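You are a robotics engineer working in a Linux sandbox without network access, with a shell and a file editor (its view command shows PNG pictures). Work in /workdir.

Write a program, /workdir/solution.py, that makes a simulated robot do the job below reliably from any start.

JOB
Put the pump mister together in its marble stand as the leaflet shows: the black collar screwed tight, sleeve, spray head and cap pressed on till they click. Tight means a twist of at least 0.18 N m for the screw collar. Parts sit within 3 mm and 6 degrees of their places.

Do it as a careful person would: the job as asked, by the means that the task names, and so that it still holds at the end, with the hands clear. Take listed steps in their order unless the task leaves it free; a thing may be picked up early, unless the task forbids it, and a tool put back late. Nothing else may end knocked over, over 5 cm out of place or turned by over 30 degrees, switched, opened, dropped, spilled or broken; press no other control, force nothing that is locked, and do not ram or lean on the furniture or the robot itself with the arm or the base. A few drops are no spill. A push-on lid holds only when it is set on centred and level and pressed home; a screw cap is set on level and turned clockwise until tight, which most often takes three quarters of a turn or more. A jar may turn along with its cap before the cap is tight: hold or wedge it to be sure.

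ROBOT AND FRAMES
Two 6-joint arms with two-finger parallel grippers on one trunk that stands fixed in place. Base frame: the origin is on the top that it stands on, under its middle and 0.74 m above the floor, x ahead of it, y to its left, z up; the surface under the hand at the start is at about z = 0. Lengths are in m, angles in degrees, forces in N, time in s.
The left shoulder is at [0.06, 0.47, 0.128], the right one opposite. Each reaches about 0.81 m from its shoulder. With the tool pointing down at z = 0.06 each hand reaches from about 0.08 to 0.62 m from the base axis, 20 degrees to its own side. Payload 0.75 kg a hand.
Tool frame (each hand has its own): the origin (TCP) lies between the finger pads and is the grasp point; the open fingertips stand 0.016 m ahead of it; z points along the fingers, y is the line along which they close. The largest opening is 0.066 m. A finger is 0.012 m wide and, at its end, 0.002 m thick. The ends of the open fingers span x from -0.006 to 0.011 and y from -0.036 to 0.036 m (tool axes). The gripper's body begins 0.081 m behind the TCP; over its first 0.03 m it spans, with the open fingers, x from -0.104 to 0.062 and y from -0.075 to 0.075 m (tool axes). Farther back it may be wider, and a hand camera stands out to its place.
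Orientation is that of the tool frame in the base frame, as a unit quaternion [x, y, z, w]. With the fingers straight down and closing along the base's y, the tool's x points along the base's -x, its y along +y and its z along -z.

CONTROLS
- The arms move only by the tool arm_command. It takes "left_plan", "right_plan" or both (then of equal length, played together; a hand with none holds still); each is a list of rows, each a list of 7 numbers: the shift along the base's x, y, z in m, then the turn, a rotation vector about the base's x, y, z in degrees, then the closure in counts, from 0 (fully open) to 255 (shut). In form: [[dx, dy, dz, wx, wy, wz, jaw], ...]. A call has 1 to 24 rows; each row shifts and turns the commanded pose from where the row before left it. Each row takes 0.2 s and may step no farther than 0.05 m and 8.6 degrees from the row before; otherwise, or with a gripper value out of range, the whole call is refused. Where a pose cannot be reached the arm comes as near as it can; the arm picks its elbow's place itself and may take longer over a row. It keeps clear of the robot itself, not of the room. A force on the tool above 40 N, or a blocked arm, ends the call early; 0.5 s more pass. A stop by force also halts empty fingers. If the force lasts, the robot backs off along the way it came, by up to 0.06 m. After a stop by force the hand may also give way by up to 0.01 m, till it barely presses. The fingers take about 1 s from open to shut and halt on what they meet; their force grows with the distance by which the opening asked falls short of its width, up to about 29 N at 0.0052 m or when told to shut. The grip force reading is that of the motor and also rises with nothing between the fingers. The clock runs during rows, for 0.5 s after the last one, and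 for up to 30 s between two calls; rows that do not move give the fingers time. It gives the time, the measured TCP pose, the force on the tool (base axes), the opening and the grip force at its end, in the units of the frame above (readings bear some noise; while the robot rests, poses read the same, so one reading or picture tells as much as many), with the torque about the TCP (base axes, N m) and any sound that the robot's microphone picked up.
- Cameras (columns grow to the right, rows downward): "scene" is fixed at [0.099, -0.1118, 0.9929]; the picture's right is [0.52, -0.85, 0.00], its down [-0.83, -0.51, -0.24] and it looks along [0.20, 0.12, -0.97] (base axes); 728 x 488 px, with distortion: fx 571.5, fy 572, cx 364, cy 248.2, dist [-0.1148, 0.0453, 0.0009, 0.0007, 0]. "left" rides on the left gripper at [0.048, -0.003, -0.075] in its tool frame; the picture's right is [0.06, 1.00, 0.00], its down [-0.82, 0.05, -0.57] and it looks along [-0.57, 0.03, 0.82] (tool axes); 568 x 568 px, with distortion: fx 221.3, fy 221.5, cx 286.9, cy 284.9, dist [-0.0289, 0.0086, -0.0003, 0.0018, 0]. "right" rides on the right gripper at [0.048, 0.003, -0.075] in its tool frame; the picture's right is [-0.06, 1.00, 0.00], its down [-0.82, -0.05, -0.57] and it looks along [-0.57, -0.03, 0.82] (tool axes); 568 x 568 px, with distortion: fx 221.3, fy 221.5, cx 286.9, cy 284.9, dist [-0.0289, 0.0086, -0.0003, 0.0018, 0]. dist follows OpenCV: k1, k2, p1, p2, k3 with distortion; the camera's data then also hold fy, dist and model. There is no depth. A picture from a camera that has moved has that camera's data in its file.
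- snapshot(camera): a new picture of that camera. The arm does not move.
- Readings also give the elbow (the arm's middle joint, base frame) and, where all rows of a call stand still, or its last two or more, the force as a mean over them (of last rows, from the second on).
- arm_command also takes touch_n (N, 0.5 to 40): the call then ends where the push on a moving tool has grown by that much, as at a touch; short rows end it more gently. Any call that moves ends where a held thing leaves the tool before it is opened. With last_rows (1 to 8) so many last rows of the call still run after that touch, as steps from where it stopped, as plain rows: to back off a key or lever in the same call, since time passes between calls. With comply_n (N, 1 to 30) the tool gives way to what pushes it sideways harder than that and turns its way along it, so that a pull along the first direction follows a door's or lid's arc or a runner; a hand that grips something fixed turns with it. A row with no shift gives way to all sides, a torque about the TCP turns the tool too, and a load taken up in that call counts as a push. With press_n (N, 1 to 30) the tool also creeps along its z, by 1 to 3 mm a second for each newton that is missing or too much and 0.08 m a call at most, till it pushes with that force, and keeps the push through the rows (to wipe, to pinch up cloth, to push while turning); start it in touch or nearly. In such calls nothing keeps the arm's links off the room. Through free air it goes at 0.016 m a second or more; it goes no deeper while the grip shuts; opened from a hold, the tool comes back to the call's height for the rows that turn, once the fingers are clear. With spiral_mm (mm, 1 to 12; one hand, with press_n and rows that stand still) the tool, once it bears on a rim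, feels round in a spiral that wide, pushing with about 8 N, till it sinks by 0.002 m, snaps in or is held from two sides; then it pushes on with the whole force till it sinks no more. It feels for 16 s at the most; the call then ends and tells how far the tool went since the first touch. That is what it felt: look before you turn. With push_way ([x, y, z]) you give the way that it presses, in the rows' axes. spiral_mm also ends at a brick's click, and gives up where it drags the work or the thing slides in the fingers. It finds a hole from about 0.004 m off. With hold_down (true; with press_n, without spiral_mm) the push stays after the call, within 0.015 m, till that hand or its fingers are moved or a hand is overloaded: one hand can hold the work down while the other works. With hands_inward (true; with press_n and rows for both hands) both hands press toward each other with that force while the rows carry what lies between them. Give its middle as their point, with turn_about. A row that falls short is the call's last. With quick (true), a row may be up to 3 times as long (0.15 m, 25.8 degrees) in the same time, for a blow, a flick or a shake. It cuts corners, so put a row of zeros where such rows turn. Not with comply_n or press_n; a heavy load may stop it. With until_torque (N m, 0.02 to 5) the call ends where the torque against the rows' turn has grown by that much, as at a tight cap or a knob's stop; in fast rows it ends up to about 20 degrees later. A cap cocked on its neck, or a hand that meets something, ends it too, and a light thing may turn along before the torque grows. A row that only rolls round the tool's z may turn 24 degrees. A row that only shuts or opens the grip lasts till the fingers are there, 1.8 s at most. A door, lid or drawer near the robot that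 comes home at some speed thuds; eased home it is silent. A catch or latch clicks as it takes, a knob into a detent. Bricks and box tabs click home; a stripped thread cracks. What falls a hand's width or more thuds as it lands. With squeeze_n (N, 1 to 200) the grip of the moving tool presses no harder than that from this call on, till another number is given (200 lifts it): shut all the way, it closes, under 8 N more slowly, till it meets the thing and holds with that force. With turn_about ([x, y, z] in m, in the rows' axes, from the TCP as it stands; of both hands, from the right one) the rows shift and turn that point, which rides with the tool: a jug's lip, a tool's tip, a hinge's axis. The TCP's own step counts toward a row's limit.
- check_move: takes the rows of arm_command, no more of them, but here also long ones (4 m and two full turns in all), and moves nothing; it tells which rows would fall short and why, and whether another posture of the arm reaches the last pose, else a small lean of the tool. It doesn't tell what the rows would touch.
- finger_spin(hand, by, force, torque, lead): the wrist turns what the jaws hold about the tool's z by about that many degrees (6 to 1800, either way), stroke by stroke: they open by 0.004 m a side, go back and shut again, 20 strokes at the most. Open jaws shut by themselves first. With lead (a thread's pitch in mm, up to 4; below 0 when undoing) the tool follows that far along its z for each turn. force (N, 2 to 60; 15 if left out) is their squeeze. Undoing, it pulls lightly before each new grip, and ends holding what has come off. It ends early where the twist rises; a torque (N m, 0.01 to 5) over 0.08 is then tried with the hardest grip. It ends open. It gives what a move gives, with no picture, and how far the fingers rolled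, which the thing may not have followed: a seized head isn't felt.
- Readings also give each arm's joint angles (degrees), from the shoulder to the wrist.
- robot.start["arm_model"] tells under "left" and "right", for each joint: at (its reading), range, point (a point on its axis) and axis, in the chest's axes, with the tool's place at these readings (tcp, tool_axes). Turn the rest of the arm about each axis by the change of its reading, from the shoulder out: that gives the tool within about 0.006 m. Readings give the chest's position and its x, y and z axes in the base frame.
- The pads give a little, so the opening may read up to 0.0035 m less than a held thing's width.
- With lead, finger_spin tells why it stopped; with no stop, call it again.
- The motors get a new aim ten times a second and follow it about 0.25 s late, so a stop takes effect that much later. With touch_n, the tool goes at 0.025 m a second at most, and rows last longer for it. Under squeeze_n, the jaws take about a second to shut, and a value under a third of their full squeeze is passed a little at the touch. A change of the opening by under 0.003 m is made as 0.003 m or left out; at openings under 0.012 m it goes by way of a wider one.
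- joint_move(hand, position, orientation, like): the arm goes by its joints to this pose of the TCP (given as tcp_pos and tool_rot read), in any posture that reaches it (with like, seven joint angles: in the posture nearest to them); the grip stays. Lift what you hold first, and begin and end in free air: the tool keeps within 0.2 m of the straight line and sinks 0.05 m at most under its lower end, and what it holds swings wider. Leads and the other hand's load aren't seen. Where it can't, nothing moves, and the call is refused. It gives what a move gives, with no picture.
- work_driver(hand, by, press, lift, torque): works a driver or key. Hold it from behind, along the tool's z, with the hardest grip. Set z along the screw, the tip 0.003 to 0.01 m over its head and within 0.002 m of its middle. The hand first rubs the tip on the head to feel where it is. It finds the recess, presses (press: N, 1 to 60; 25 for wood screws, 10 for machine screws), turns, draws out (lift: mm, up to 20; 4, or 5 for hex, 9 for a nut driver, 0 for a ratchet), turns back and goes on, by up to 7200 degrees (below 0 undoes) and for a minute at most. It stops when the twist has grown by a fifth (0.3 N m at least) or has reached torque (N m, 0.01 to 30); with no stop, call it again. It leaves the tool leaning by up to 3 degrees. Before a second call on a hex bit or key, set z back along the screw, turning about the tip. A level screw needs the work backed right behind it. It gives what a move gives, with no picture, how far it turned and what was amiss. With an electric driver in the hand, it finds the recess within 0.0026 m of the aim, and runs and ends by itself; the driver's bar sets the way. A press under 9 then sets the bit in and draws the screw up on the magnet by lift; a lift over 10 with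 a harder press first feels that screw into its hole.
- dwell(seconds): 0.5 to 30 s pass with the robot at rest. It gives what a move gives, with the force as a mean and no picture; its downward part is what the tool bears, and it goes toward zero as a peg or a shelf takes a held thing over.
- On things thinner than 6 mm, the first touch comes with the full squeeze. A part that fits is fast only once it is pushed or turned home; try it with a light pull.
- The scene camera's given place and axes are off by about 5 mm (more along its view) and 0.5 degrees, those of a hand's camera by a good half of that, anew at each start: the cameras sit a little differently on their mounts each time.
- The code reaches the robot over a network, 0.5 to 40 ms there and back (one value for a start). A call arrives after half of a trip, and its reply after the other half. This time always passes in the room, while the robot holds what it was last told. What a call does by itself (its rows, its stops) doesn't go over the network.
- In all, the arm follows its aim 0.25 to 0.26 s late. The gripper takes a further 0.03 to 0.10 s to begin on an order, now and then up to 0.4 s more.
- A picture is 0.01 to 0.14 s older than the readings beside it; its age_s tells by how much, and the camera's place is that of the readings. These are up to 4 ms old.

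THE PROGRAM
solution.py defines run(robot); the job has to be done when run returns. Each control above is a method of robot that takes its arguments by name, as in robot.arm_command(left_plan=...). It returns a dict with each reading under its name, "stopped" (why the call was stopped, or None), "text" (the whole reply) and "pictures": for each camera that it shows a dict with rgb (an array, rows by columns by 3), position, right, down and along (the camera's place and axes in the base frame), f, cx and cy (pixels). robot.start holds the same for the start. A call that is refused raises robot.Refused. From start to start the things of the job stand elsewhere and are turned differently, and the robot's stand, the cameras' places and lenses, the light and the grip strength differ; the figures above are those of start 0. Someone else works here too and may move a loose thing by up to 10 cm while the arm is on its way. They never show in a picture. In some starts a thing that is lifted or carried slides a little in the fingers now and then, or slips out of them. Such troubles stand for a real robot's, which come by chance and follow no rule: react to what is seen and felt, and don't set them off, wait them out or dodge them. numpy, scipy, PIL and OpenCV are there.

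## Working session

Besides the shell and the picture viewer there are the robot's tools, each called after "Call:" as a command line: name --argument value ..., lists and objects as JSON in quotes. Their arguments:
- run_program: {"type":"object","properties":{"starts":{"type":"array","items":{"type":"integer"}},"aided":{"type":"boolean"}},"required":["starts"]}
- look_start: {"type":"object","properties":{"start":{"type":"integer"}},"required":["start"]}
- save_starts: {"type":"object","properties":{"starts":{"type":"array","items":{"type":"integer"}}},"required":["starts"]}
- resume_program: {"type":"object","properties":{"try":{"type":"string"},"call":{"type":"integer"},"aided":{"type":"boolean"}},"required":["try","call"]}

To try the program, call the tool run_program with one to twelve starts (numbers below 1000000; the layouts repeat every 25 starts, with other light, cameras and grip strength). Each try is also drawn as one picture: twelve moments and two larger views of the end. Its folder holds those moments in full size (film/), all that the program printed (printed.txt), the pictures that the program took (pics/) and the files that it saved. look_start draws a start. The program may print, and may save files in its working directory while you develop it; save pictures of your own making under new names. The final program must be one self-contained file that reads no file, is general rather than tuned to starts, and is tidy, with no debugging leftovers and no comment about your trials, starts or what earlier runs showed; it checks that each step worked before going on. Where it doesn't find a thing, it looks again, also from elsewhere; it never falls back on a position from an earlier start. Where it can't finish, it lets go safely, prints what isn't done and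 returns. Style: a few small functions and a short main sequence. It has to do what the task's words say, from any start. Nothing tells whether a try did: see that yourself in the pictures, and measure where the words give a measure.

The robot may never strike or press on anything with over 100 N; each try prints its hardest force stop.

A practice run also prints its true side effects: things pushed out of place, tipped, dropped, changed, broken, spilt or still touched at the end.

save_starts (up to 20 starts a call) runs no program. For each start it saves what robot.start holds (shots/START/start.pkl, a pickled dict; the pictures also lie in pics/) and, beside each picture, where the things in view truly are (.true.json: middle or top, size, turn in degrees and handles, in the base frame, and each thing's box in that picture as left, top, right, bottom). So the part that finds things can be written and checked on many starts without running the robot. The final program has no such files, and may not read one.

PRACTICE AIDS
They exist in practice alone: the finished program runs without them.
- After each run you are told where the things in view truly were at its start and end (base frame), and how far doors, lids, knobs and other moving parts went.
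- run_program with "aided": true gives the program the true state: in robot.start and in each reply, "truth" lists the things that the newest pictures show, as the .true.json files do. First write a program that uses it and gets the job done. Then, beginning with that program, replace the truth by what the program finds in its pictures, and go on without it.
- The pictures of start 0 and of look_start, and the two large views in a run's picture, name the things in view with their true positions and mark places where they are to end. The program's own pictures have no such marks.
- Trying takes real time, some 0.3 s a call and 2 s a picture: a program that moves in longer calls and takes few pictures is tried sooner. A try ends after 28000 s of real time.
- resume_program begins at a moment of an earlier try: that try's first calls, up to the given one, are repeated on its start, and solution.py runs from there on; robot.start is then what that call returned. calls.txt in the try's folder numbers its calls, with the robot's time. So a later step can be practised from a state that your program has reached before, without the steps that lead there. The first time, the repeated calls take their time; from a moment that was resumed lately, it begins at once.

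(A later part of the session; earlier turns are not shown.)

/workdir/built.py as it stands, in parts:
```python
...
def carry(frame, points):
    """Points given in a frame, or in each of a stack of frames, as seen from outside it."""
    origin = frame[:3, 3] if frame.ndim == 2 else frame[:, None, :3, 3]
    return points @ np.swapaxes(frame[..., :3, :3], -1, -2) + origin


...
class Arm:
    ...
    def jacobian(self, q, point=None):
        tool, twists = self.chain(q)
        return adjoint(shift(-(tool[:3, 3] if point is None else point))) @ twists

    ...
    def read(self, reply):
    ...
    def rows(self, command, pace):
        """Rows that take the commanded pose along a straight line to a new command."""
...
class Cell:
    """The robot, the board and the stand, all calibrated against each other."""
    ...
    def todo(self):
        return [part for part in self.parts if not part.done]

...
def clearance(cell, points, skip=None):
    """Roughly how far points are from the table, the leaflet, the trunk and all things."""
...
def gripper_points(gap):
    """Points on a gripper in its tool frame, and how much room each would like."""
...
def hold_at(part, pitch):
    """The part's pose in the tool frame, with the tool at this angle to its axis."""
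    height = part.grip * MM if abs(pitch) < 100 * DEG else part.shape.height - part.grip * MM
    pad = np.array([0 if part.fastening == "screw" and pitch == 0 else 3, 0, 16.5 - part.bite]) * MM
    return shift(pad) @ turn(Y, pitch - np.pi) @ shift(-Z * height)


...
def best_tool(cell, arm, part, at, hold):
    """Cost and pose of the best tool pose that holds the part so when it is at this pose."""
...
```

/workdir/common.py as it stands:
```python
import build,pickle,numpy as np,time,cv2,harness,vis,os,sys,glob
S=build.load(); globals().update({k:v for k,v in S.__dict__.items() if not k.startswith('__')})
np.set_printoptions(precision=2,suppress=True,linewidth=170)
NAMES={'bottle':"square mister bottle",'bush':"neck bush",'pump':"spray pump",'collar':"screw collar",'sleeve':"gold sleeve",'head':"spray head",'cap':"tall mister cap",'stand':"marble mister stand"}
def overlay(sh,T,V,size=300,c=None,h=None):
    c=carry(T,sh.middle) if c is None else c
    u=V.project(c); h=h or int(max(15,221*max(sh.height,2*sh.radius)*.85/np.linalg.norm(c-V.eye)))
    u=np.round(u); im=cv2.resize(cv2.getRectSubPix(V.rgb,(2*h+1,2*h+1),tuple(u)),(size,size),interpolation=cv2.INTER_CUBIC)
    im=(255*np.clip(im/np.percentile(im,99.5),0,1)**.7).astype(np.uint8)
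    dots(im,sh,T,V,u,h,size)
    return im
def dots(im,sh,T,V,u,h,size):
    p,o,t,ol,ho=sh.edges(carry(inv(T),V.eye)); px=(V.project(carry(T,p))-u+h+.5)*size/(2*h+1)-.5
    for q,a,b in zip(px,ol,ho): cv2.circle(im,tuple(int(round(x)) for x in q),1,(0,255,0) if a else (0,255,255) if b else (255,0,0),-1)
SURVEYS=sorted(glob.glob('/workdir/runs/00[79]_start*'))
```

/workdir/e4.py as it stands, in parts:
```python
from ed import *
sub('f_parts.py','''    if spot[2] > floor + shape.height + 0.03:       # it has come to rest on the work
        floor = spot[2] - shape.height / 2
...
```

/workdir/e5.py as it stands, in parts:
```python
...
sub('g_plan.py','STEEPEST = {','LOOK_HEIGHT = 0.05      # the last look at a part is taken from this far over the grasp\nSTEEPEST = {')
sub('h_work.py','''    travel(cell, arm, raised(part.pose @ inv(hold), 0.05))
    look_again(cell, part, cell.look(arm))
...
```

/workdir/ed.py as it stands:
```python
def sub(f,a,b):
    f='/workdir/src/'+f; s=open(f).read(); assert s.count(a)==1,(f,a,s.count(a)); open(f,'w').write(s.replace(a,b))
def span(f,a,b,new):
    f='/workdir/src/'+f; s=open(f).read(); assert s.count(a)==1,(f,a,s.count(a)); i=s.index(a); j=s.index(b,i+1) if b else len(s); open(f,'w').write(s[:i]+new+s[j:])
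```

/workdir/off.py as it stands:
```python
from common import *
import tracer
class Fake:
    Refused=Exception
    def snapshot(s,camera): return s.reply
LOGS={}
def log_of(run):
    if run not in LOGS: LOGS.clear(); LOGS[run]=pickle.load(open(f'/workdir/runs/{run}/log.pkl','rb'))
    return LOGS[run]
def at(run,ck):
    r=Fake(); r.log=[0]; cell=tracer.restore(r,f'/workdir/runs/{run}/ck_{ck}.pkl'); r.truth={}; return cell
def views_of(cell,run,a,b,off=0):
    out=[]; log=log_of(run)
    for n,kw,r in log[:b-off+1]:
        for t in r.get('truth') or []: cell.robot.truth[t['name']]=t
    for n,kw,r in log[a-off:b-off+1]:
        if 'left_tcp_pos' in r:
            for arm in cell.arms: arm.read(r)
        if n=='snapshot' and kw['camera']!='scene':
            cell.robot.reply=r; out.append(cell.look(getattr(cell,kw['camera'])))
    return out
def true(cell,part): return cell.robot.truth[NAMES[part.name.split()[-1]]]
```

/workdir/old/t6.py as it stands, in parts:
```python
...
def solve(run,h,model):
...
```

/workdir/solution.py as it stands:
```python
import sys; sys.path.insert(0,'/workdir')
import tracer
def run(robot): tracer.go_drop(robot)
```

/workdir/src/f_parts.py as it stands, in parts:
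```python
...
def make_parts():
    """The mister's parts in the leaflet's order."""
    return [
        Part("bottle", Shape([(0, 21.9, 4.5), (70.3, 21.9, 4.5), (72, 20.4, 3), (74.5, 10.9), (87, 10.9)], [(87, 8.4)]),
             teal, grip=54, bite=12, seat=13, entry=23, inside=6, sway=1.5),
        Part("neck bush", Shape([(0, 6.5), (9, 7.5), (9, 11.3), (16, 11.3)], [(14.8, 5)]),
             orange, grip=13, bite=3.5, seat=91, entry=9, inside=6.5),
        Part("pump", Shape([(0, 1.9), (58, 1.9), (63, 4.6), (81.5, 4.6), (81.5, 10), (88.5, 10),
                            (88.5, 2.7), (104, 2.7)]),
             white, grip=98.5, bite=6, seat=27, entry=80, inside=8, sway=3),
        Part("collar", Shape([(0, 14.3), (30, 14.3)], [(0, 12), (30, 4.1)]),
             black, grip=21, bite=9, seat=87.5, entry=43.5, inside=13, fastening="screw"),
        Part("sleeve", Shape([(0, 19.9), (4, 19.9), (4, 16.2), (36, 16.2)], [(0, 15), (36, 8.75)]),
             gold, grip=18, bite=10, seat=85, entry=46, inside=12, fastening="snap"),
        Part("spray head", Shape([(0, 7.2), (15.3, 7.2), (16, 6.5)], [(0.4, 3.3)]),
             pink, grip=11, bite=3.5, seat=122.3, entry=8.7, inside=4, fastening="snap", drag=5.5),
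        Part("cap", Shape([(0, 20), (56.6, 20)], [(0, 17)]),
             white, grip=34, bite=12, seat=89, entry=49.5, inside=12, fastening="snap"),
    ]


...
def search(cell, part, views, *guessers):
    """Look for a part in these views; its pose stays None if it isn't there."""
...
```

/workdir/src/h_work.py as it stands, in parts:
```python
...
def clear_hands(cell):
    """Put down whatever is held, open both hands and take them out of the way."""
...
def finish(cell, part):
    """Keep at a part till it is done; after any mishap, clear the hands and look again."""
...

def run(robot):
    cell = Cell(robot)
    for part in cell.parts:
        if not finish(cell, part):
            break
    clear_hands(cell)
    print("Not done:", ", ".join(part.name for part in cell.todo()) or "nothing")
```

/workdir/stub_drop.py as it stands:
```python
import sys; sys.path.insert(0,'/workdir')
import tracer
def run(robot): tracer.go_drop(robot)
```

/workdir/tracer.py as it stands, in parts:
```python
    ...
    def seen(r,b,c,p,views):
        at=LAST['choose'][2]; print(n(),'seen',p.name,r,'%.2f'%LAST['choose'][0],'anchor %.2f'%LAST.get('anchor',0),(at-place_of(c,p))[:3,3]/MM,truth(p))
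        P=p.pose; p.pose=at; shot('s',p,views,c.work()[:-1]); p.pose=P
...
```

```bash
cd /workdir && python3 - <<'E'
from ed import *
sub('f_parts.py','teal, grip=54','teal, grip=47')
span('h_work.py','def run(robot):','','''def run(robot):
    cell = Cell(robot)
    try:
        for part in cell.parts:
            if not finish(cell, part):
                break
    finally:
        clear_hands(cell)
        print("Not done:", ", ".join(part.name for part in cell.todo()) or "nothing")
''')
E
python3 -c "import tracer"; cp stub_drop.py solution.py; cat > summ2.py <<'E'
import sys,glob,re
for d in sorted(glob.glob(f'/workdir/runs/{sys.argv[1]}*'),key=lambda d:int(d.split('start')[1])):
    L=open(d+'/dev.txt').read().split('\n'); print('---',d.split('/')[-1],[l for l in L if l.startswith(('Not done','calls'))]); seen={}
    for i,l in enumerate(L):
        if 'found, tour' in l and 'tour 1 ' not in l: l='    '+l.split()[0]+' '+L[i+1].strip()
        elif not re.search('practice drop|TROUBLE|Letting|Traceback|Error',l) or 'slipped out' in l: continue
        k=re.sub(r'^\s*\d+ ','',l).split('| last')[0]; seen[k]=seen.get(k,0)+1
        if seen[k]<3: print(l[:125].replace('HEARD (practice drop)','DROP'))
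E
rm -rf runs/02[0-7]_*/log.pkl
```

```text
(no output)
```

Call:
run_program --starts '[52,56,60,63,68,54,57,71]' --aided true

```text
start 52: the program ran to its end; ended at 735 s after 459 calls; force stops 0; side effects: none; picture: runs/035_start52/film.png
truly, at the start (base frame, m): square mister bottle middle [0.368, 0.206, 0.044], turned 169.0 degrees; neck bush middle [0.342, 0.065, 0.02], turned -1.0 degrees; spray pump middle [0.425, 0.065, 0.07], turned 90.0 degrees; screw collar middle [0.224, -0.262, 0.027], turned 151.0 degrees; gold sleeve middle [0.451, -0.125, 0.03], turned -112.0 degrees; spray head middle [0.296, -0.16, 0.02], turned 134.0 degrees; tall mister cap middle [0.403, 0.117, 0.041], turned -60.0 degrees; marble mister stand middle [0.34, -0.06, 0.03], turned -90.0 degrees; mister work board middle [0.35, -0.06, 0.049], turned -90.0 degrees; mister leaflet middle [0.61, -0.06, 0.133], turned -90.0 degrees
truly, at the end (base frame, m): square mister bottle middle [0.34, -0.06, 0.069], turned -90.0 degrees; gold sleeve middle [0.34, -0.06, 0.115], turned -97.0 degrees; spray head middle [0.34, -0.06, 0.142], turned 87.0 degrees; tall mister cap middle [0.34, -0.06, 0.13], turned -64.0 degrees; black sock tray middle [0.285, -0.525, 0.018], turned -90.0 degrees; marble mister stand middle [0.34, -0.06, 0.03], turned -90.0 degrees; mister work board middle [0.35, -0.06, 0.049], turned -90.0 degrees

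start 56: the program ran to its end; ended at 1075 s after 666 calls; force stops 0; side effects: none; picture: runs/035_start56/film.png
truly, at the start (base frame, m): square mister bottle middle [0.333, 0.198, 0.044], turned 73.0 degrees; neck bush middle [0.407, 0.027, 0.02], turned -164.0 degrees; spray pump middle [0.425, 0.065, 0.07], turned 90.0 degrees; screw collar middle [0.24, -0.2, 0.027], turned -155.0 degrees; gold sleeve middle [0.456, -0.166, 0.03], turned 84.0 degrees; spray head middle [0.229, -0.105, 0.02], turned 173.0 degrees; tall mister cap middle [0.36, -0.181, 0.041], turned 36.0 degrees; marble mister stand middle [0.34, -0.06, 0.03], turned -90.0 degrees; mister work board middle [0.35, -0.06, 0.049], turned -90.0 degrees; mister leaflet middle [0.616, -0.066, 0.133], turned -90.0 degrees; black sock tray middle [0.285, -0.525, 0.018], turned -90.0 degrees
truly, at the end (base frame, m): square mister bottle middle [0.34, -0.06, 0.069], turned 180.0 degrees; gold sleeve middle [0.34, -0.06, 0.115], turned 65.0 degrees; spray head middle [0.341, -0.06, 0.142], turned 168.0 degrees; tall mister cap middle [0.34, -0.06, 0.13], turned 43.0 degrees; black sock tray middle [0.285, -0.525, 0.018], turned -90.0 degrees; marble mister stand middle [0.34, -0.06, 0.03], turned -90.0 degrees; mister work board middle [0.35, -0.06, 0.049], turned -90.0 degrees

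start 60: the program ran to its end; ended at 1499 s after 903 calls; force stops 0; side effects: none; picture: runs/035_start60/film.png
truly, at the start (base frame, m): square mister bottle middle [0.223, -0.18, 0.056], turned 68.0 degrees; neck bush middle [0.359, 0.165, 0.02], turned 107.0 degrees; spray pump middle [0.425, 0.065, 0.07], turned 90.0 degrees; screw collar middle [0.42, -0.322, 0.015], turned -131.0 degrees; gold sleeve middle [0.341, -0.183, 0.03], turned -146.0 degrees; spray head middle [0.212, -0.089, 0.02], turned -179.0 degrees; tall mister cap middle [0.452, -0.133, 0.041], turned 166.0 degrees; marble mister stand middle [0.34, -0.06, 0.03], turned -90.0 degrees; mister work board middle [0.35, -0.06, 0.049], turned -90.0 degrees; mister leaflet middle [0.615, -0.079, 0.133], turned -90.0 degrees; black sock tray middle [0.285, -0.525, 0.018], turned -90.0 degrees
truly, at the end (base frame, m): square mister bottle middle [0.34, -0.06, 0.069], turned -90.0 degrees; gold sleeve middle [0.34, -0.06, 0.115], turned -139.0 degrees; spray head middle [0.339, -0.06, 0.142], turned -65.0 degrees; tall mister cap middle [0.34, -0.06, 0.13], turned 136.0 degrees; black sock tray middle [0.285, -0.525, 0.018], turned -90.0 degrees; marble mister stand middle [0.34, -0.06, 0.03], turned -90.0 degrees; mister work board middle [0.35, -0.06, 0.049], turned -90.0 degrees

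start 63: the program ran to its end; ended at 618 s after 393 calls; force stops 0; side effects: none; picture: runs/035_start63/film.png
truly, at the start (base frame, m): square mister bottle middle [0.234, -0.033, 0.056], turned 118.0 degrees; neck bush middle [0.373, 0.075, 0.02], turned 93.0 degrees; spray pump middle [0.425, 0.065, 0.07], turned 90.0 degrees; screw collar middle [0.251, -0.169, 0.027], turned 167.0 degrees; gold sleeve middle [0.383, -0.24, 0.03], turned 110.0 degrees; spray head middle [0.206, -0.26, 0.02], turned 16.0 degrees; tall mister cap middle [0.388, 0.157, 0.041], turned -52.0 degrees; marble mister stand middle [0.34, -0.06, 0.03], turned -90.0 degrees; mister work board middle [0.35, -0.06, 0.049], turned -90.0 degrees; mister leaflet middle [0.61, -0.06, 0.133], turned -90.0 degrees
truly, at the end (base frame, m): square mister bottle middle [0.34, -0.06, 0.069], turned 180.0 degrees; gold sleeve middle [0.34, -0.06, 0.115], turned 130.0 degrees; tall mister cap middle [0.34, -0.06, 0.13], turned -73.0 degrees; black sock tray middle [0.285, -0.525, 0.018], turned -90.0 degrees; marble mister stand middle [0.34, -0.06, 0.03], turned -90.0 degrees; mister work board middle [0.35, -0.06, 0.049], turned -90.0 degrees

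start 68: the program ran to its end; ended at 1928 s after 1122 calls; force stops 0; side effects: none; picture: runs/035_start68/film.png
truly, at the start (base frame, m): square mister bottle middle [0.243, 0.059, 0.056], turned -118.0 degrees; neck bush middle [0.373, 0.124, 0.02], turned 111.0 degrees; spray pump middle [0.425, 0.065, 0.07], turned 90.0 degrees; screw collar middle [0.261, -0.26, 0.027], turned 168.0 degrees; gold sleeve middle [0.36, 0.039, 0.03], turned -106.0 degrees; spray head middle [0.225, -0.078, 0.02], turned 124.0 degrees; tall mister cap middle [0.43, -0.158, 0.041], turned 81.0 degrees; marble mister stand middle [0.34, -0.06, 0.03], turned -90.0 degrees; mister work board middle [0.35, -0.06, 0.049], turned -90.0 degrees; mister leaflet middle [0.61, -0.06, 0.133], turned -90.0 degrees
truly, at the end (base frame, m): square mister bottle middle [0.341, -0.06, 0.069], turned 180.0 degrees; gold sleeve middle [0.341, -0.06, 0.115], turned -135.0 degrees; spray head middle [0.341, -0.06, 0.142], turned 122.0 degrees; tall mister cap middle [0.337, -0.201, 0.032], turned -135.0 degrees; black sock tray middle [0.285, -0.525, 0.018], turned -90.0 degrees; marble mister stand middle [0.341, -0.06, 0.03], turned -90.0 degrees; mister work board middle [0.35, -0.06, 0.049], turned -90.0 degrees

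start 54: the program ran to its end; ended at 1248 s after 757 calls; force stops 0; side effects: none; picture: runs/035_start54/film.png
truly, at the start (base frame, m): square mister bottle middle [0.312, 0.243, 0.022], turned -146.0 degrees; neck bush middle [0.434, -0.03, 0.02], turned 100.0 degrees; spray pump middle [0.425, 0.065, 0.07], turned 90.0 degrees; screw collar middle [0.282, 0.087, 0.027], turned 49.0 degrees; gold sleeve middle [0.377, 0.041, 0.03], turned 178.0 degrees; spray head middle [0.299, -0.323, 0.008], turned 105.0 degrees; tall mister cap middle [0.38, -0.16, 0.041], turned 71.0 degrees; marble mister stand middle [0.34, -0.06, 0.03], turned -90.0 degrees; mister work board middle [0.35, -0.06, 0.049], turned -90.0 degrees; mister leaflet middle [0.61, -0.06, 0.133], turned -90.0 degrees
truly, at the end (base frame, m): square mister bottle middle [0.341, -0.06, 0.069], turned 90.0 degrees; gold sleeve middle [0.341, -0.06, 0.115], turned 137.0 degrees; spray head middle [0.342, -0.059, 0.142], turned 137.0 degrees; tall mister cap middle [0.341, -0.06, 0.13], turned 61.0 degrees; black sock tray middle [0.285, -0.525, 0.018], turned -90.0 degrees; marble mister stand middle [0.34, -0.06, 0.03], turned -90.0 degrees; mister work board middle [0.35, -0.06, 0.049], turned -90.0 degrees

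start 57: the program ran to its end; ended at 1125 s after 663 calls; force stops 0; side effects: none; picture: runs/035_start57/film.png
truly, at the start (base frame, m): square mister bottle middle [0.124, 0.032, 0.022], turned -137.0 degrees; neck bush middle [0.367, 0.157, 0.02], turned -103.0 degrees; spray pump middle [0.425, 0.065, 0.07], turned 90.0 degrees; screw collar middle [0.169, -0.269, 0.014], turned 92.0 degrees; gold sleeve middle [0.447, -0.046, 0.03], turned -60.0 degrees; spray head middle [0.384, -0.337, 0.008], turned 43.0 degrees; tall mister cap middle [0.471, -0.121, 0.041], turned -83.0 degrees; marble mister stand middle [0.34, -0.06, 0.03], turned -90.0 degrees; mister work board middle [0.35, -0.06, 0.049], turned -90.0 degrees; mister leaflet middle [0.61, -0.06, 0.133], turned -90.0 degrees; black sock tray middle [0.285, -0.525, 0.018], turned -90.0 degrees
truly, at the end (base frame, m): square mister bottle middle [0.34, -0.061, 0.069], turned 90.0 degrees; spray pump middle [0.34, -0.061, 0.091], turned 109.0 degrees; screw collar middle [0.34, -0.061, 0.114], turned -161.0 degrees; gold sleeve middle [0.34, -0.061, 0.115], turned 179.0 degrees; spray head middle [0.34, -0.061, 0.142], turned 78.0 degrees; tall mister cap middle [0.34, -0.061, 0.13], turned -65.0 degrees; black sock tray middle [0.285, -0.525, 0.018], turned -90.0 degrees; marble mister stand middle [0.34, -0.061, 0.03], turned -90.0 degrees; mister work board middle [0.35, -0.06, 0.049], turned -90.0 degrees

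start 71: the program ran to its end; ended at 958 s after 591 calls; force stops 0; side effects: none; picture: runs/035_start71/film.png
truly, at the start (base frame, m): square mister bottle middle [0.385, 0.249, 0.022], turned -162.0 degrees; neck bush middle [0.475, 0.097, 0.02], turned -124.0 degrees; spray pump middle [0.425, 0.065, 0.07], turned 90.0 degrees; screw collar middle [0.22, -0.174, 0.027], turned -88.0 degrees; gold sleeve middle [0.363, -0.247, 0.03], turned -152.0 degrees; spray head middle [0.415, -0.299, 0.008], turned -47.0 degrees; tall mister cap middle [0.342, 0.122, 0.041], turned -54.0 degrees; marble mister stand middle [0.34, -0.06, 0.03], turned -90.0 degrees; mister work board middle [0.35, -0.06, 0.049], turned -90.0 degrees; mister leaflet middle [0.611, -0.058, 0.133], turned -90.0 degrees
truly, at the end (base frame, m): square mister bottle middle [0.34, -0.06, 0.069], turned 90.0 degrees; gold sleeve middle [0.34, -0.06, 0.115], turned -140.0 degrees; tall mister cap middle [0.34, -0.06, 0.13], turned -65.0 degrees; black sock tray middle [0.285, -0.525, 0.018], turned -90.0 degrees; marble mister stand middle [0.34, -0.06, 0.03], turned -90.0 degrees; mister work board middle [0.35, -0.06, 0.049], turned -90.0 degrees
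```

```bash
cd /workdir; cp -r src old/src_035; python3 summ2.py 035
```

```text
--- 035_start52 ['Not done: nothing', 'calls 460 real 1122']
81 TROUBLE the fingers met something on their way to the neck bush | last fit 0.89 choose 0.74
    133 neck bush [343.  66.  22.] 0 | T [342, 65, 20] foot 12 tilt 0
362 DROP cap from [326.91 108.48  90.76]
    415 cap [327. 109.  40.] 0 | T [326, 108, 41] foot 12 tilt 0
--- 035_start54 ['Not done: nothing', 'calls 758 real 1614']
41 TROUBLE the bottle is no longer where it was | last fit 0.02 choose 0.84
    92 bottle [372. 301.  22.] 90 | T [366, 301, 22] foot 0 tilt 90
133 TROUBLE the bottle is no longer where it was | last fit 0.50 choose 0.68
    185 bottle [ 238. -157.   33.] 91 | T [238, -164, 34] foot 12 tilt 90
269 TROUBLE the neck bush does not go into its place | last fit 0.68 choose 0.68
    335 neck bush [238.   7.  22.] 62 | T [236, 5, 22] foot 6 tilt 68
570 DROP spray head from [ 342.67 -243.63  177.48]
    621 spray head [ 342. -243.   20.] 0 | T [337, -245, 20] foot 12 tilt 0
663 DROP cap from [ 372.2  -111.82  222.32]
    714 cap [ 371. -111.   76.] 0 | T [367, -114, 77] foot 48 tilt 0
--- 035_start56 ['Not done: nothing', 'calls 667 real 1494']
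47 DROP bottle from [332.19 199.41  87.68]
    101 bottle [336. 200.  38.] 0 | T [337, 200, 44] foot 0 tilt 0
142 DROP neck bush from [407.07  28.2   84.02]
    195 neck bush [408.  28.  22.] 0 | T [408, 28, 20] foot 12 tilt 0
343 DROP sleeve from [ 401.65 -105.12  223.95]
    394 sleeve [ 420. -118.   30.] 96 | T [421, -117, 31] foot 4 tilt 95
481 DROP spray head from [329.29 -63.79 186.29]
    532 spray head [329. -64. 141.] 0 | T [329, -64, 141] foot 133 tilt 0
575 DROP cap from [ 358.3  -166.29  222.68]
    626 cap [ 358. -166.   40.] 0 | T [358, -166, 41] foot 12 tilt 0
--- 035_start57 ['Not done: nothing', 'calls 664 real 1478']
49 DROP bottle from [231.91  39.3  114.23]
    102 bottle [232.  39.  34.] 90 | T [232, 36, 34] foot 12 tilt 90
147 DROP neck bush from [365.4  156.32  72.14]
    200 neck bush [364. 156.  22.] 0 | T [368, 156, 20] foot 12 tilt 0
237 DROP pump from [424.31  64.37 186.03]
    288 pump [421.  65.  92.] 0 | T [424, 65, 70] foot 18 tilt 0
452 DROP sleeve from [439.29 -42.68 220.91]
    504 sleeve [467. -13.  30.] 96 | T [471, -12, 31] foot 8 tilt 95
--- 035_start60 ['Not done: nothing', 'calls 904 real 1873']
49 DROP bottle from [ 281.38 -122.12  136.64]
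    102 bottle [ 198. -121.   32.] 106 | T [193, -116, 31] foot -4 tilt 106
175 DROP pump from [428.81  58.76 204.71]
    226 pump [431.  57.  92.] 0 | T [425, 64, 70] foot 18 tilt 0
285 TROUBLE the collar is no longer where it was | last fit 0.00 choose 0.84
    336 collar [ 356. -401.   15.] 0 | T [356, -394, 15] foot 0 tilt 0
348 DROP collar from [343.   -63.44 186.88]
    399 collar [230.  34.  26.] 90 | T [225, 40, 27] foot 6 tilt 90
530 TROUBLE the fingers met something on their way to the spray head | last fit 0.82 choose 0.67
    582 spray head [193. -38.   7.] 90 | T [190, -33, 7] foot -1 tilt 90
590 TROUBLE the fingers met something on their way to the spray head | last fit 0.75 choose 0.27
    641 spray head [194. -38.   7.] 90 | T [190, -33, 7] foot -1 tilt 90
654 DROP spray head from [190.62 -40.04  57.01]
    708 spray head [181. -41.   7.] 90 | T [177, -36, 7] foot -1 tilt 90
808 DROP cap from [389.69 -88.64 220.52]
    859 cap [396. -82.  76.] 0 | T [390, -74, 77] foot 48 tilt 0
--- 035_start63 ['Not done: nothing', 'calls 394 real 965']
155 DROP collar from [ 252.95 -165.79   77.42]
    208 collar [ 253. -163.   27.] 0 | T [251, -166, 27] foot 12 tilt 0
--- 035_start68 ['Not done: cap', 'calls 1123 real 2540']
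50 DROP bottle from [335.07 -48.57 111.36]
55 TROUBLE the bottle has swung round in the hand | last fit 0.41 choose 0.50
    116 bottle [ 320. -211.   50.] 0 | T [318, -208, 56] foot 12 tilt 0
159 DROP neck bush from [380.   106.59 156.18]
    212 neck bush [392. 116.  24.] 69 | T [387, 117, 22] foot 7 tilt 68
445 DROP cap from [ 402.11 -122.26  223.31]
    496 cap [ 439. -153.   32.] 90 | T [437, -151, 32] foot 4 tilt 90
559 TROUBLE the stand is no longer where it was | last fit 0.37 choose 0.87
    624 cap [ 338. -200.   40.] 0 | T [337, -198, 41] foot 12 tilt 180
673 TROUBLE the cap does not go into its place | last fit 0.45 choose 0.46
    737 cap [237.  18.  40.] 0 | T [235, 19, 41] foot 12 tilt 180
786 TROUBLE the cap does not go into its place | last fit 0.91 choose 0.91
    850 cap [238.  18.  40.] 0 | T [235, 19, 41] foot 12 tilt 180
892 TROUBLE the cap has swung round in the hand | last fit 0.54 choose 0.70
    962 cap [238.  16.  32.] 90 | T [236, 17, 32] foot 9 tilt 90
972 TROUBLE the fingers met something on their way to the cap | last fit 0.66 choose 0.85
    1024 cap [238.  16.  32.] 90 | T [236, 17, 32] foot 9 tilt 90
1035 TROUBLE the fingers met something on their way to the cap | last fit 0.73 choose 0.21
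--- 035_start71 ['Not done: nothing', 'calls 592 real 1340']
125 DROP pump from [422.93  65.39 184.9 ]
    176 pump [422.  65.  93.] 0 | T [425, 65, 70] foot 18 tilt 0
350 DROP spray head from [349.3  -81.23 184.82]
    401 spray head [ 353. -186.   20.] 180 | T [355, -185, 20] foot 12 tilt 180
496 TROUBLE the spray head is not seen on its seat | last fit 0.72 choose 0.72
    545 cap [339. 122.  40.] 0 | T [342, 122, 41] foot 12 tilt 0
```

```bash
cd /workdir && sed -n '/^92 == adv/,/^335 found/p' runs/035_start54/dev.txt | grep -vE "^     [a-z]" | cut -c1-250; grep -E "^(49[0-9]|48[0-9]) " runs/035_start71/dev.txt | cut -c1-200
```

```text
92 == advance bottle clock 127.2
    plan left pitch -120 stopover [ 212.91 -130.93   33.9 ] up 0
102 grasp share 0.86 moved [-0.47 -0.06  0.03] hold err [-0.6   0.    1.19] gap 43.0 grip 33.0
111 measured 0.68 anchor 0.00 [0.68] None d [1.16 0.34 0.26] [-0.57 -0.4   0.29] bottle off [-129.77  -72.28   46.14] lean [ 40.76 -40.26] F -0.3 gap 43.0 | T [239, -162, 72] foot 49 tilt 90
127 set down [ 240.24 -158.08   33.9 ]
127 == advance bottle clock 169.3
    plan right pitch -53 goal
133 TROUBLE the bottle is no longer where it was | last fit 0.50 choose 0.68
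Looking again, because the bottle is no longer where it was.
185 seen bottle False 0.17 anchor 0.00 [-0.91  0.74  6.64] | T [238, -164, 34] foot 12 tilt 90
185 found, tour 3 stand [343.32 -57.43] 0.5
185 == advance bottle clock 285.6
    plan right pitch 53 goal
197 grasp share 0.76 moved [ 1.62 -1.85  0.03] hold err [ 0.96  0.   -0.58] gap 42.9 grip 32.9
204 measured 0.79 anchor 0.71 [0.79] [ 0.72 -0.17  0.18] d [-0.8   0.    0.26] [ 0.14 -1.27 -0.1 ] bottle off [-2.04 -0.58 31.65] lean [-1.43  0.04] F 2.3 gap 42.9 | T [337, -60, 98] foot 54 tilt 2
214 lowered bottle off [0.43 0.02 1.84] lean [-0.49  0.11] F 9.1 gap 42.9 steps 10 free max 4.1
218 seen bottle True 0.61 anchor 0.79 [-0.99  0.24  0.98] | T [340, -60, 69] foot 25 tilt 0
218 == advance neck bush clock 371.9
    plan right pitch 20 goal
231 grasp share 0.85 moved [-0.71  0.57  0.01] hold err [-3.78  0.   -6.2 ] gap 21.5 grip 32.3
239 measured 0.68 anchor 0.58 [0.6  0.68] [0.63 0.77 0.24] d [-2.36 -0.83  1.93] [-0.35  0.23 -0.04] neck bush off [-2.59 -2.48 19.55] lean [0.21 0.37] F 0.6 gap 21.5 | T [339, -61, 129] foot 120 tilt 4
243 lowered neck bush off [ 1.54  1.11 10.8 ] lean [-0.21 -0.61] F 11.3 gap 21.5 steps 4 free max 2.4
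244 SPIRAL 3 neck bush off [ 1.7   2.51 10.75] lean [-0.84 -0.9 ] F 14.6 gap 21.5 None [[0.0, 0.0011, 0.0]]
251 measured 0.69 anchor 0.58 [0.69] [0.53 0.79 0.24] d [-0.18 -0.31  0.27] [-0.66  0.4  -0.03] neck bush off [-0.38 -0.08 18.7 ] lean [0.61 0.78] F 2.5 gap 21.5 | T [341, -59, 128] foot 119 tilt 5
254 lowered neck bush off [ 1.12  0.57 11.07] lean [-0.04 -0.05] F 8.2 gap 21.5 steps 3 free max 0
255 SPIRAL 5 neck bush off [ 2.05 -6.89 12.03] lean [-0.8  -1.37] F 10.6 gap 21.5 None [[0.0006, -0.0077, 0.0008]]
262 measured 0.68 anchor 0.57 [0.68] [0.79 0.37 0.24] d [-0.04 -0.33  0.14] [-0.06  0.05 -0.01] neck bush off [-0.52 -0.02 18.  ] lean [0.21 0.21] F 2.8 gap 21.5 | T [341, -59, 127] foot 118 tilt 4
266 lowered neck bush off [ 0.71  1.33 11.27] lean [-0.28 -0.57] F 10.0 gap 21.5 steps 4 free max 3.5
267 SPIRAL 7 neck bush off [ 1.49 -6.22 12.16] lean [-0.56 -1.11] F 9.6 gap 21.5 None [[0.0006, -0.0077, 0.0009]]
269 TROUBLE the neck bush does not go into its place | last fit 0.68 choose 0.68
Looking again, because the neck bush does not go into its place.
285 set down [238.93   4.23  22.43]
335 seen neck bush False 0.23 anchor 0.57 [0.6  0.69 4.38] | T [236, 5, 22] foot 6 tilt 68
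335 found, tour 4 stand [344.03 -57.59] 0.5
483 measured 0.67 anchor 0.62 [0.67] [-0.68  0.59  0.11] d [ 1.41 -0.2   0.43] [ 0.11 -0.4   0.  ] spray head off [ 2.1  -0.76 18.3 ] lean [-0.35 -0.36] F -3.3 gap 13.7 | T [342, -61, 161] foot 153 ti
492 lowered spray head off [ 0.03  0.11 -0.39] lean [-0.27 -0.74] F 13.6 gap 13.7 CLICK steps 9 free max 11.6
492 pressed spray head off [ 0.03  0.11 -0.39] lean [-0.27 -0.74] F 13.6 gap 13.7 CLICK
496 seen spray head False 0.72 anchor 0.62 [-0.1  -0.26  3.2 ] | T [340, -60, 142] foot 134 tilt 0
496 TROUBLE the spray head is not seen on its seat | last fit 0.72 choose 0.72
```

```bash
cd /workdir && cat > t39.py <<'E'
# trace of the last steps before a "met something"
from off import *
import re
for a in sys.argv[1:]:
    run,end=a.split(':'); end=int(end); cks=sorted(int(re.search(r'ck_(\d+)',f).group(1)) for f in glob.glob(f'runs/{run}/ck_*.pkl')); ck=max(c for c in cks if c<end)
    cell=at(run,ck); part=cell.todo()[0]; log=log_of(run)
    L=open(f'runs/{run}/dev.txt').read().split('\n'); i=[k for k,l in enumerate(L) if l.startswith(f'{ck} == adv')][0]; pl=L[i+1].split(); arm=getattr(cell,pl[1]); hold=hold_at(part,float(pl[3])*DEG)
    tool=best_tool(cell,arm,part,part.pose,hold)[1]; print(a,part.name,L[i+1],'target',tool[:3,3]/MM,'z',tool[:3,2],'part',part.centre/MM)
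    pts=gripper_points(part.width+OPENING)[0]
    for n in range(end-6,end+1):
        name,kw,r=log[n]
        if name=='arm_command':
            arm.read(r); P=carry(arm.tool(),pts); c=clearance(cell,P,part); k=c.argmin()
            print('  ',n,arm.tool()[:3,3]/MM,'F',r[arm.side+'_ft_force'],'clear %.1f'%(c[k]/MM),pts[k]/MM,'cmd dz %.1f'%(np.sum(kw[arm.side+'_plan'],0)[2]/MM),r['stopped'] or '')
E
python3 t39.py 035_start52:81 035_start60:530 035_start60:590 035_start68:972 033_start11:315
```

```text
035_start52:81 neck bush     plan right pitch 10 goal target [343.39  66.57  38.32] z [ 0.11  0.13 -0.98] part [342.94  66.04  21.97]Traceback (most recent call last):
  File "/workdir/t39.py", line 14, in <module>
    print('  ',n,arm.tool()[:3,3]/MM,'F',r[arm.side+'_ft_force'],'clear %.1f'%(c[k]/MM),pts[k]/MM,'cmd dz %.1f'%(np.sum(kw[arm.side+'_plan'],0)[2]/MM),r['stopped'] or '')
                                                                                                                        ~~^^^^^^^^^^^^^^^^^^
KeyError: 'right_plan'
```

```bash
cd /workdir && sed -i "s/if name=='arm_command':/if arm.side+'_plan' in kw:/; s/range(end-6,end+1)/range(end-4,end+1)/" t39.py && python3 t39.py 035_start52:81 035_start60:530 035_start60:590 035_start68:972 033_start11:315 035_start54:230
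```

```text
035_start52:81 neck bush     plan right pitch 10 goal target [343.39  66.57  38.32] z [ 0.11  0.13 -0.98] part [342.94  66.04  21.97]
   77 [343.31  65.76  88.58] F [4.7, 7.1, 2.7] clear 25.2 [-18.03 -45.61 -28.  ] cmd dz -131.5 
   78 [343.41  66.07  88.05] F [5.0, 8.8, 3.1] clear 25.0 [-18.03 -45.61 -28.  ] cmd dz 0.0 
   80 [343.21  64.5   65.87] F [8.7, 15.1, 3.4] clear 18.8 [-26.  -54.3 -48. ] cmd dz -16.7 
   81 [345.6   65.75  65.89] F [6.8, 10.0, 8.1] clear 18.4 [-21.83 -54.3  -38.  ] cmd dz -10.0 
035_start60:530 spray head     plan right pitch 105 stopover [ 330.13 -206.4    19.2 ] up 0 target [190.93 -35.23  20.48] z [ 0.2  -0.18 -0.96] part [193.66 -37.61   7.2 ]
   526 [189.14 -38.03  44.01] F [0.6, 0.4, 3.6] clear 15.0 [ 9.  14.2 16.5] cmd dz -23.1 
   527 [189.4  -36.52  34.39] F [-1.1, -0.7, 2.7] clear 6.9 [ 3.25 14.2  16.5 ] cmd dz -10.0 
   528 [191.27 -35.83  27.99] F [-0.2, -0.8, 1.6] clear 2.0 [-2.5 14.2 16.5] cmd dz -6.4 
   529 [191.36 -35.92  27.39] F [0.9, -0.6, 7.4] clear 1.6 [-2.5 16.2 16.5] cmd dz -3.2 
   530 [191.44 -35.9   27.22] F [0.0, 2.1, 14.4] clear 1.5 [-2.5 16.2 16.5] cmd dz -2.9 
035_start60:590 spray head     plan left pitch 105 stopover [245.22  -0.03  19.2 ] up 0 target [190.9  -35.83  20.5 ] z [ 0.19 -0.19 -0.96] part [193.48 -38.36   7.22]
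   587 [190.59 -33.64  43.5 ] F [0.6, -2.2, 4.0] clear 14.5 [ 9.  14.2 16.5] cmd dz -25.6 
   588 [190.7  -32.76  31.47] F [-1.0, 3.7, 0.9] clear 4.2 [ 3.25 16.2  16.5 ] cmd dz -10.0 
   589 [190.98 -35.01  28.23] F [-1.4, -0.4, 6.2] clear 2.1 [-2.5 14.2 16.5] cmd dz -5.0 
   590 [190.96 -35.12  28.11] F [-1.5, 2.6, 10.3] clear 2.2 [-2.5 14.2 16.5] cmd dz -3.4 
035_start68:972 cap     plan left pitch -37 goal target [243.71  21.2   37.03] z [-0.55 -0.59 -0.59] part [238.48  15.77  32.  ]
   968 [242.05  20.48  62.12] F [0.9, -0.5, 2.7] clear 14.8 [11.49 35.21  2.  ] cmd dz -23.0 
   969 [242.28  20.24  52.44] F [1.0, -0.6, 3.2] clear 7.1 [13.2 39.5 -8. ] cmd dz -10.0 
   970 [241.79  20.93  44.7 ] F [0.1, 0.3, 2.8] clear 4.5 [ 14.91  43.79 -18.  ] cmd dz -7.2 
   971 [241.55  20.05  44.18] F [-1.4, 4.0, 6.2] clear 3.6 [ 14.91  43.79 -18.  ] cmd dz -3.3 
   972 [241.38  19.67  43.67] F [-3.3, 7.5, 9.9] clear 3.2 [ 14.91  43.79 -18.  ] cmd dz -3.0 
033_start11:315 spray head     plan left pitch 53 stopover [232.8    1.88  12.  ] up 1 target [242.62  11.01  27.78] z [-0.43 -0.43 -0.8 ] part [233.24   1.63  19.2 ]
   312 [240.38   9.28  55.28] F [0.6, -1.1, 2.8] clear 9.8 [-10.9 -26.7  -8. ] cmd dz -32.7 
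   313 [241.51  10.32  44.54] F [0.1, 0.1, 2.5] clear 4.7 [-14.33 -30.99 -18.  ] cmd dz -10.0 
   314 [241.85   9.98  39.36] F [-1.2, 3.9, 6.8] clear 2.8 [-18.03 -41.51 -28.  ] cmd dz -7.9 
   315 [241.54  10.01  38.06] F [-3.7, 10.2, 11.7] clear 2.1 [-18.03 -41.51 -28.  ] cmd dz -5.3 
035_start54:230 neck bush     plan right pitch 20 goal target [438.32 -28.2   38.55] z [-0.21  0.27 -0.94] part [437.33 -26.91  22.27]
   226 [436.51 -25.57  51.11] F [2.5, 2.8, 2.5] clear 7.4 [-7.47 26.51  2.  ] cmd dz -10.0 
   227 [435.97 -26.05  45.07] F [2.7, 2.8, 2.7] clear 6.8 [-7.47 26.51  2.  ] cmd dz -5.8 
   228 [437.39 -27.14  42.22] F [-1.7, -1.2, 2.0] clear 5.4 [-10.9  30.8  -8. ] cmd dz -2.8 
   229 [437.84 -27.55  40.63] F [2.6, 2.5, 2.5] clear 5.4 [-10.9  30.8  -8. ] cmd dz -2.0 
   230 [437.23 -29.31  31.44] F [9.3, 9.3, 3.0] clear 0.8 [  9.  -20.3  16.5] cmd dz -1.1 
```

```bash
cd /workdir && cat > t40.py <<'E'
from off import *
import re
for a in sys.argv[1:]:
    run,side,first,end=a.split(':'); end=int(end); cks=sorted(int(re.search(r'ck_(\d+)',f).group(1)) for f in glob.glob(f'runs/{run}/ck_*.pkl')); ck=max(c for c in cks if c<end)
    cell=at(run,ck); log=log_of(run); arm=getattr(cell,side); print(a)
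    for n in range(int(first),end+1):
        name,kw,r=log[n]
        if side+'_plan' in kw:
            arm.read([x[2] for x in log[:n] if side+'_tcp_pos' in x[2]][-1]); q0=arm.q; rows=np.array(kw[side+'_plan']); tw=np.r_[rows[:,:3].sum(0),rows[:,3:6].sum(0)*DEG]; dq=np.linalg.solve(arm.jacobian(q0),tw)
            arm.read(r); print('  ',n,'cmd',tw[:3]/MM,'dq cmd',dq/DEG,'dq',(arm.q-q0)/DEG,'q',(arm.q/DEG).round(),'pos',arm.tool()[:3,3]/MM)
E
python3 t40.py 035_start54:right:224:231 035_start52:right:78:81
```

```text
035_start54:right:224:231
   225 cmd [ -3.02   3.9  -27.79] dq cmd [ 0.2   0.44  4.64  0.8  -4.54 -1.5 ] dq [ 0.4   0.8   4.38  0.99 -4.73 -1.32] q [ 44.  53.  41.  17.  88. -80.] pos [435.26 -26.22  60.06]
   226 cmd [  2.69  -1.88 -10.  ] dq cmd [-0.28  0.33  1.25 -0.12 -1.54 -0.68] dq [-0.02  0.91 -0.06 -0.04 -0.66 -0.56] q [ 44.  54.  41.  17.  87. -81.] pos [436.51 -25.57  51.11]
   227 cmd [ 0.73 -1.52 -5.78] dq cmd [-0.13 -0.18  1.44 -0.09 -1.28 -0.47] dq [ 0.04 -0.15  1.42 -0.08 -1.26 -0.32] q [ 44.  53.  42.  17.  86. -81.] pos [435.97 -26.05  45.07]
   228 cmd [ 1.15 -1.13 -2.75] dq cmd [-0.14 -0.    0.52 -0.04 -0.55 -0.31] dq [-0.17  0.35 -0.14 -0.03 -0.03 -0.3 ] q [ 44.  54.  42.  17.  86. -81.] pos [437.39 -27.14  42.22]
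   229 cmd [ 0.29 -0.52 -2.  ] dq cmd [-0.05 -0.16  0.68 -0.02 -0.63 -0.16] dq [-0.07 -0.09  0.48  0.04 -0.48 -0.09] q [ 44.  54.  42.  17.  85. -82.] pos [437.84 -27.55  40.63]
   230 cmd [-1.4   0.98 -1.07] dq cmd [ 0.18 -0.13  0.44 -0.02 -0.39 -0.11] dq [-0.03 -0.14  1.99 -0.1  -1.7  -0.54] q [ 44.  54.  44.  16.  84. -82.] pos [437.23 -29.31  31.44]
   231 cmd [0. 0. 0.] dq cmd [0. 0. 0. 0. 0. 0.] dq [-0.01 -0.   -0.01 -0.07 -0.13 -0.02] q [ 43.  54.  44.  16.  84. -82.] pos [437.84 -29.23  31.45]
035_start52:right:78:81
   78 cmd [0. 0. 0.] dq cmd [ 0. -0.  0.  0.  0. -0.] dq [-0.02  0.28 -0.45  0.07  0.26 -0.01] q [61. 52. 35.  2. 85. 11.] pos [343.41  66.07  88.05]
   80 cmd [ -0.54  -0.96 -16.73] dq cmd [ 0.09 -2.1   7.28 -0.24 -5.88  0.76] dq [-0.05 -0.86  5.89 -0.1  -5.13  0.57] q [61. 51. 41.  2. 80. 12.] pos [343.21  64.5   65.87]
   81 cmd [-0.53  1.16 -9.98] dq cmd [ 0.09  0.42  1.11  0.03 -1.52 -0.03] dq [-0.12 -0.34  0.75 -0.1  -1.34  0.08] q [61. 51. 41.  2. 79. 12.] pos [345.6   65.75  65.89]
```

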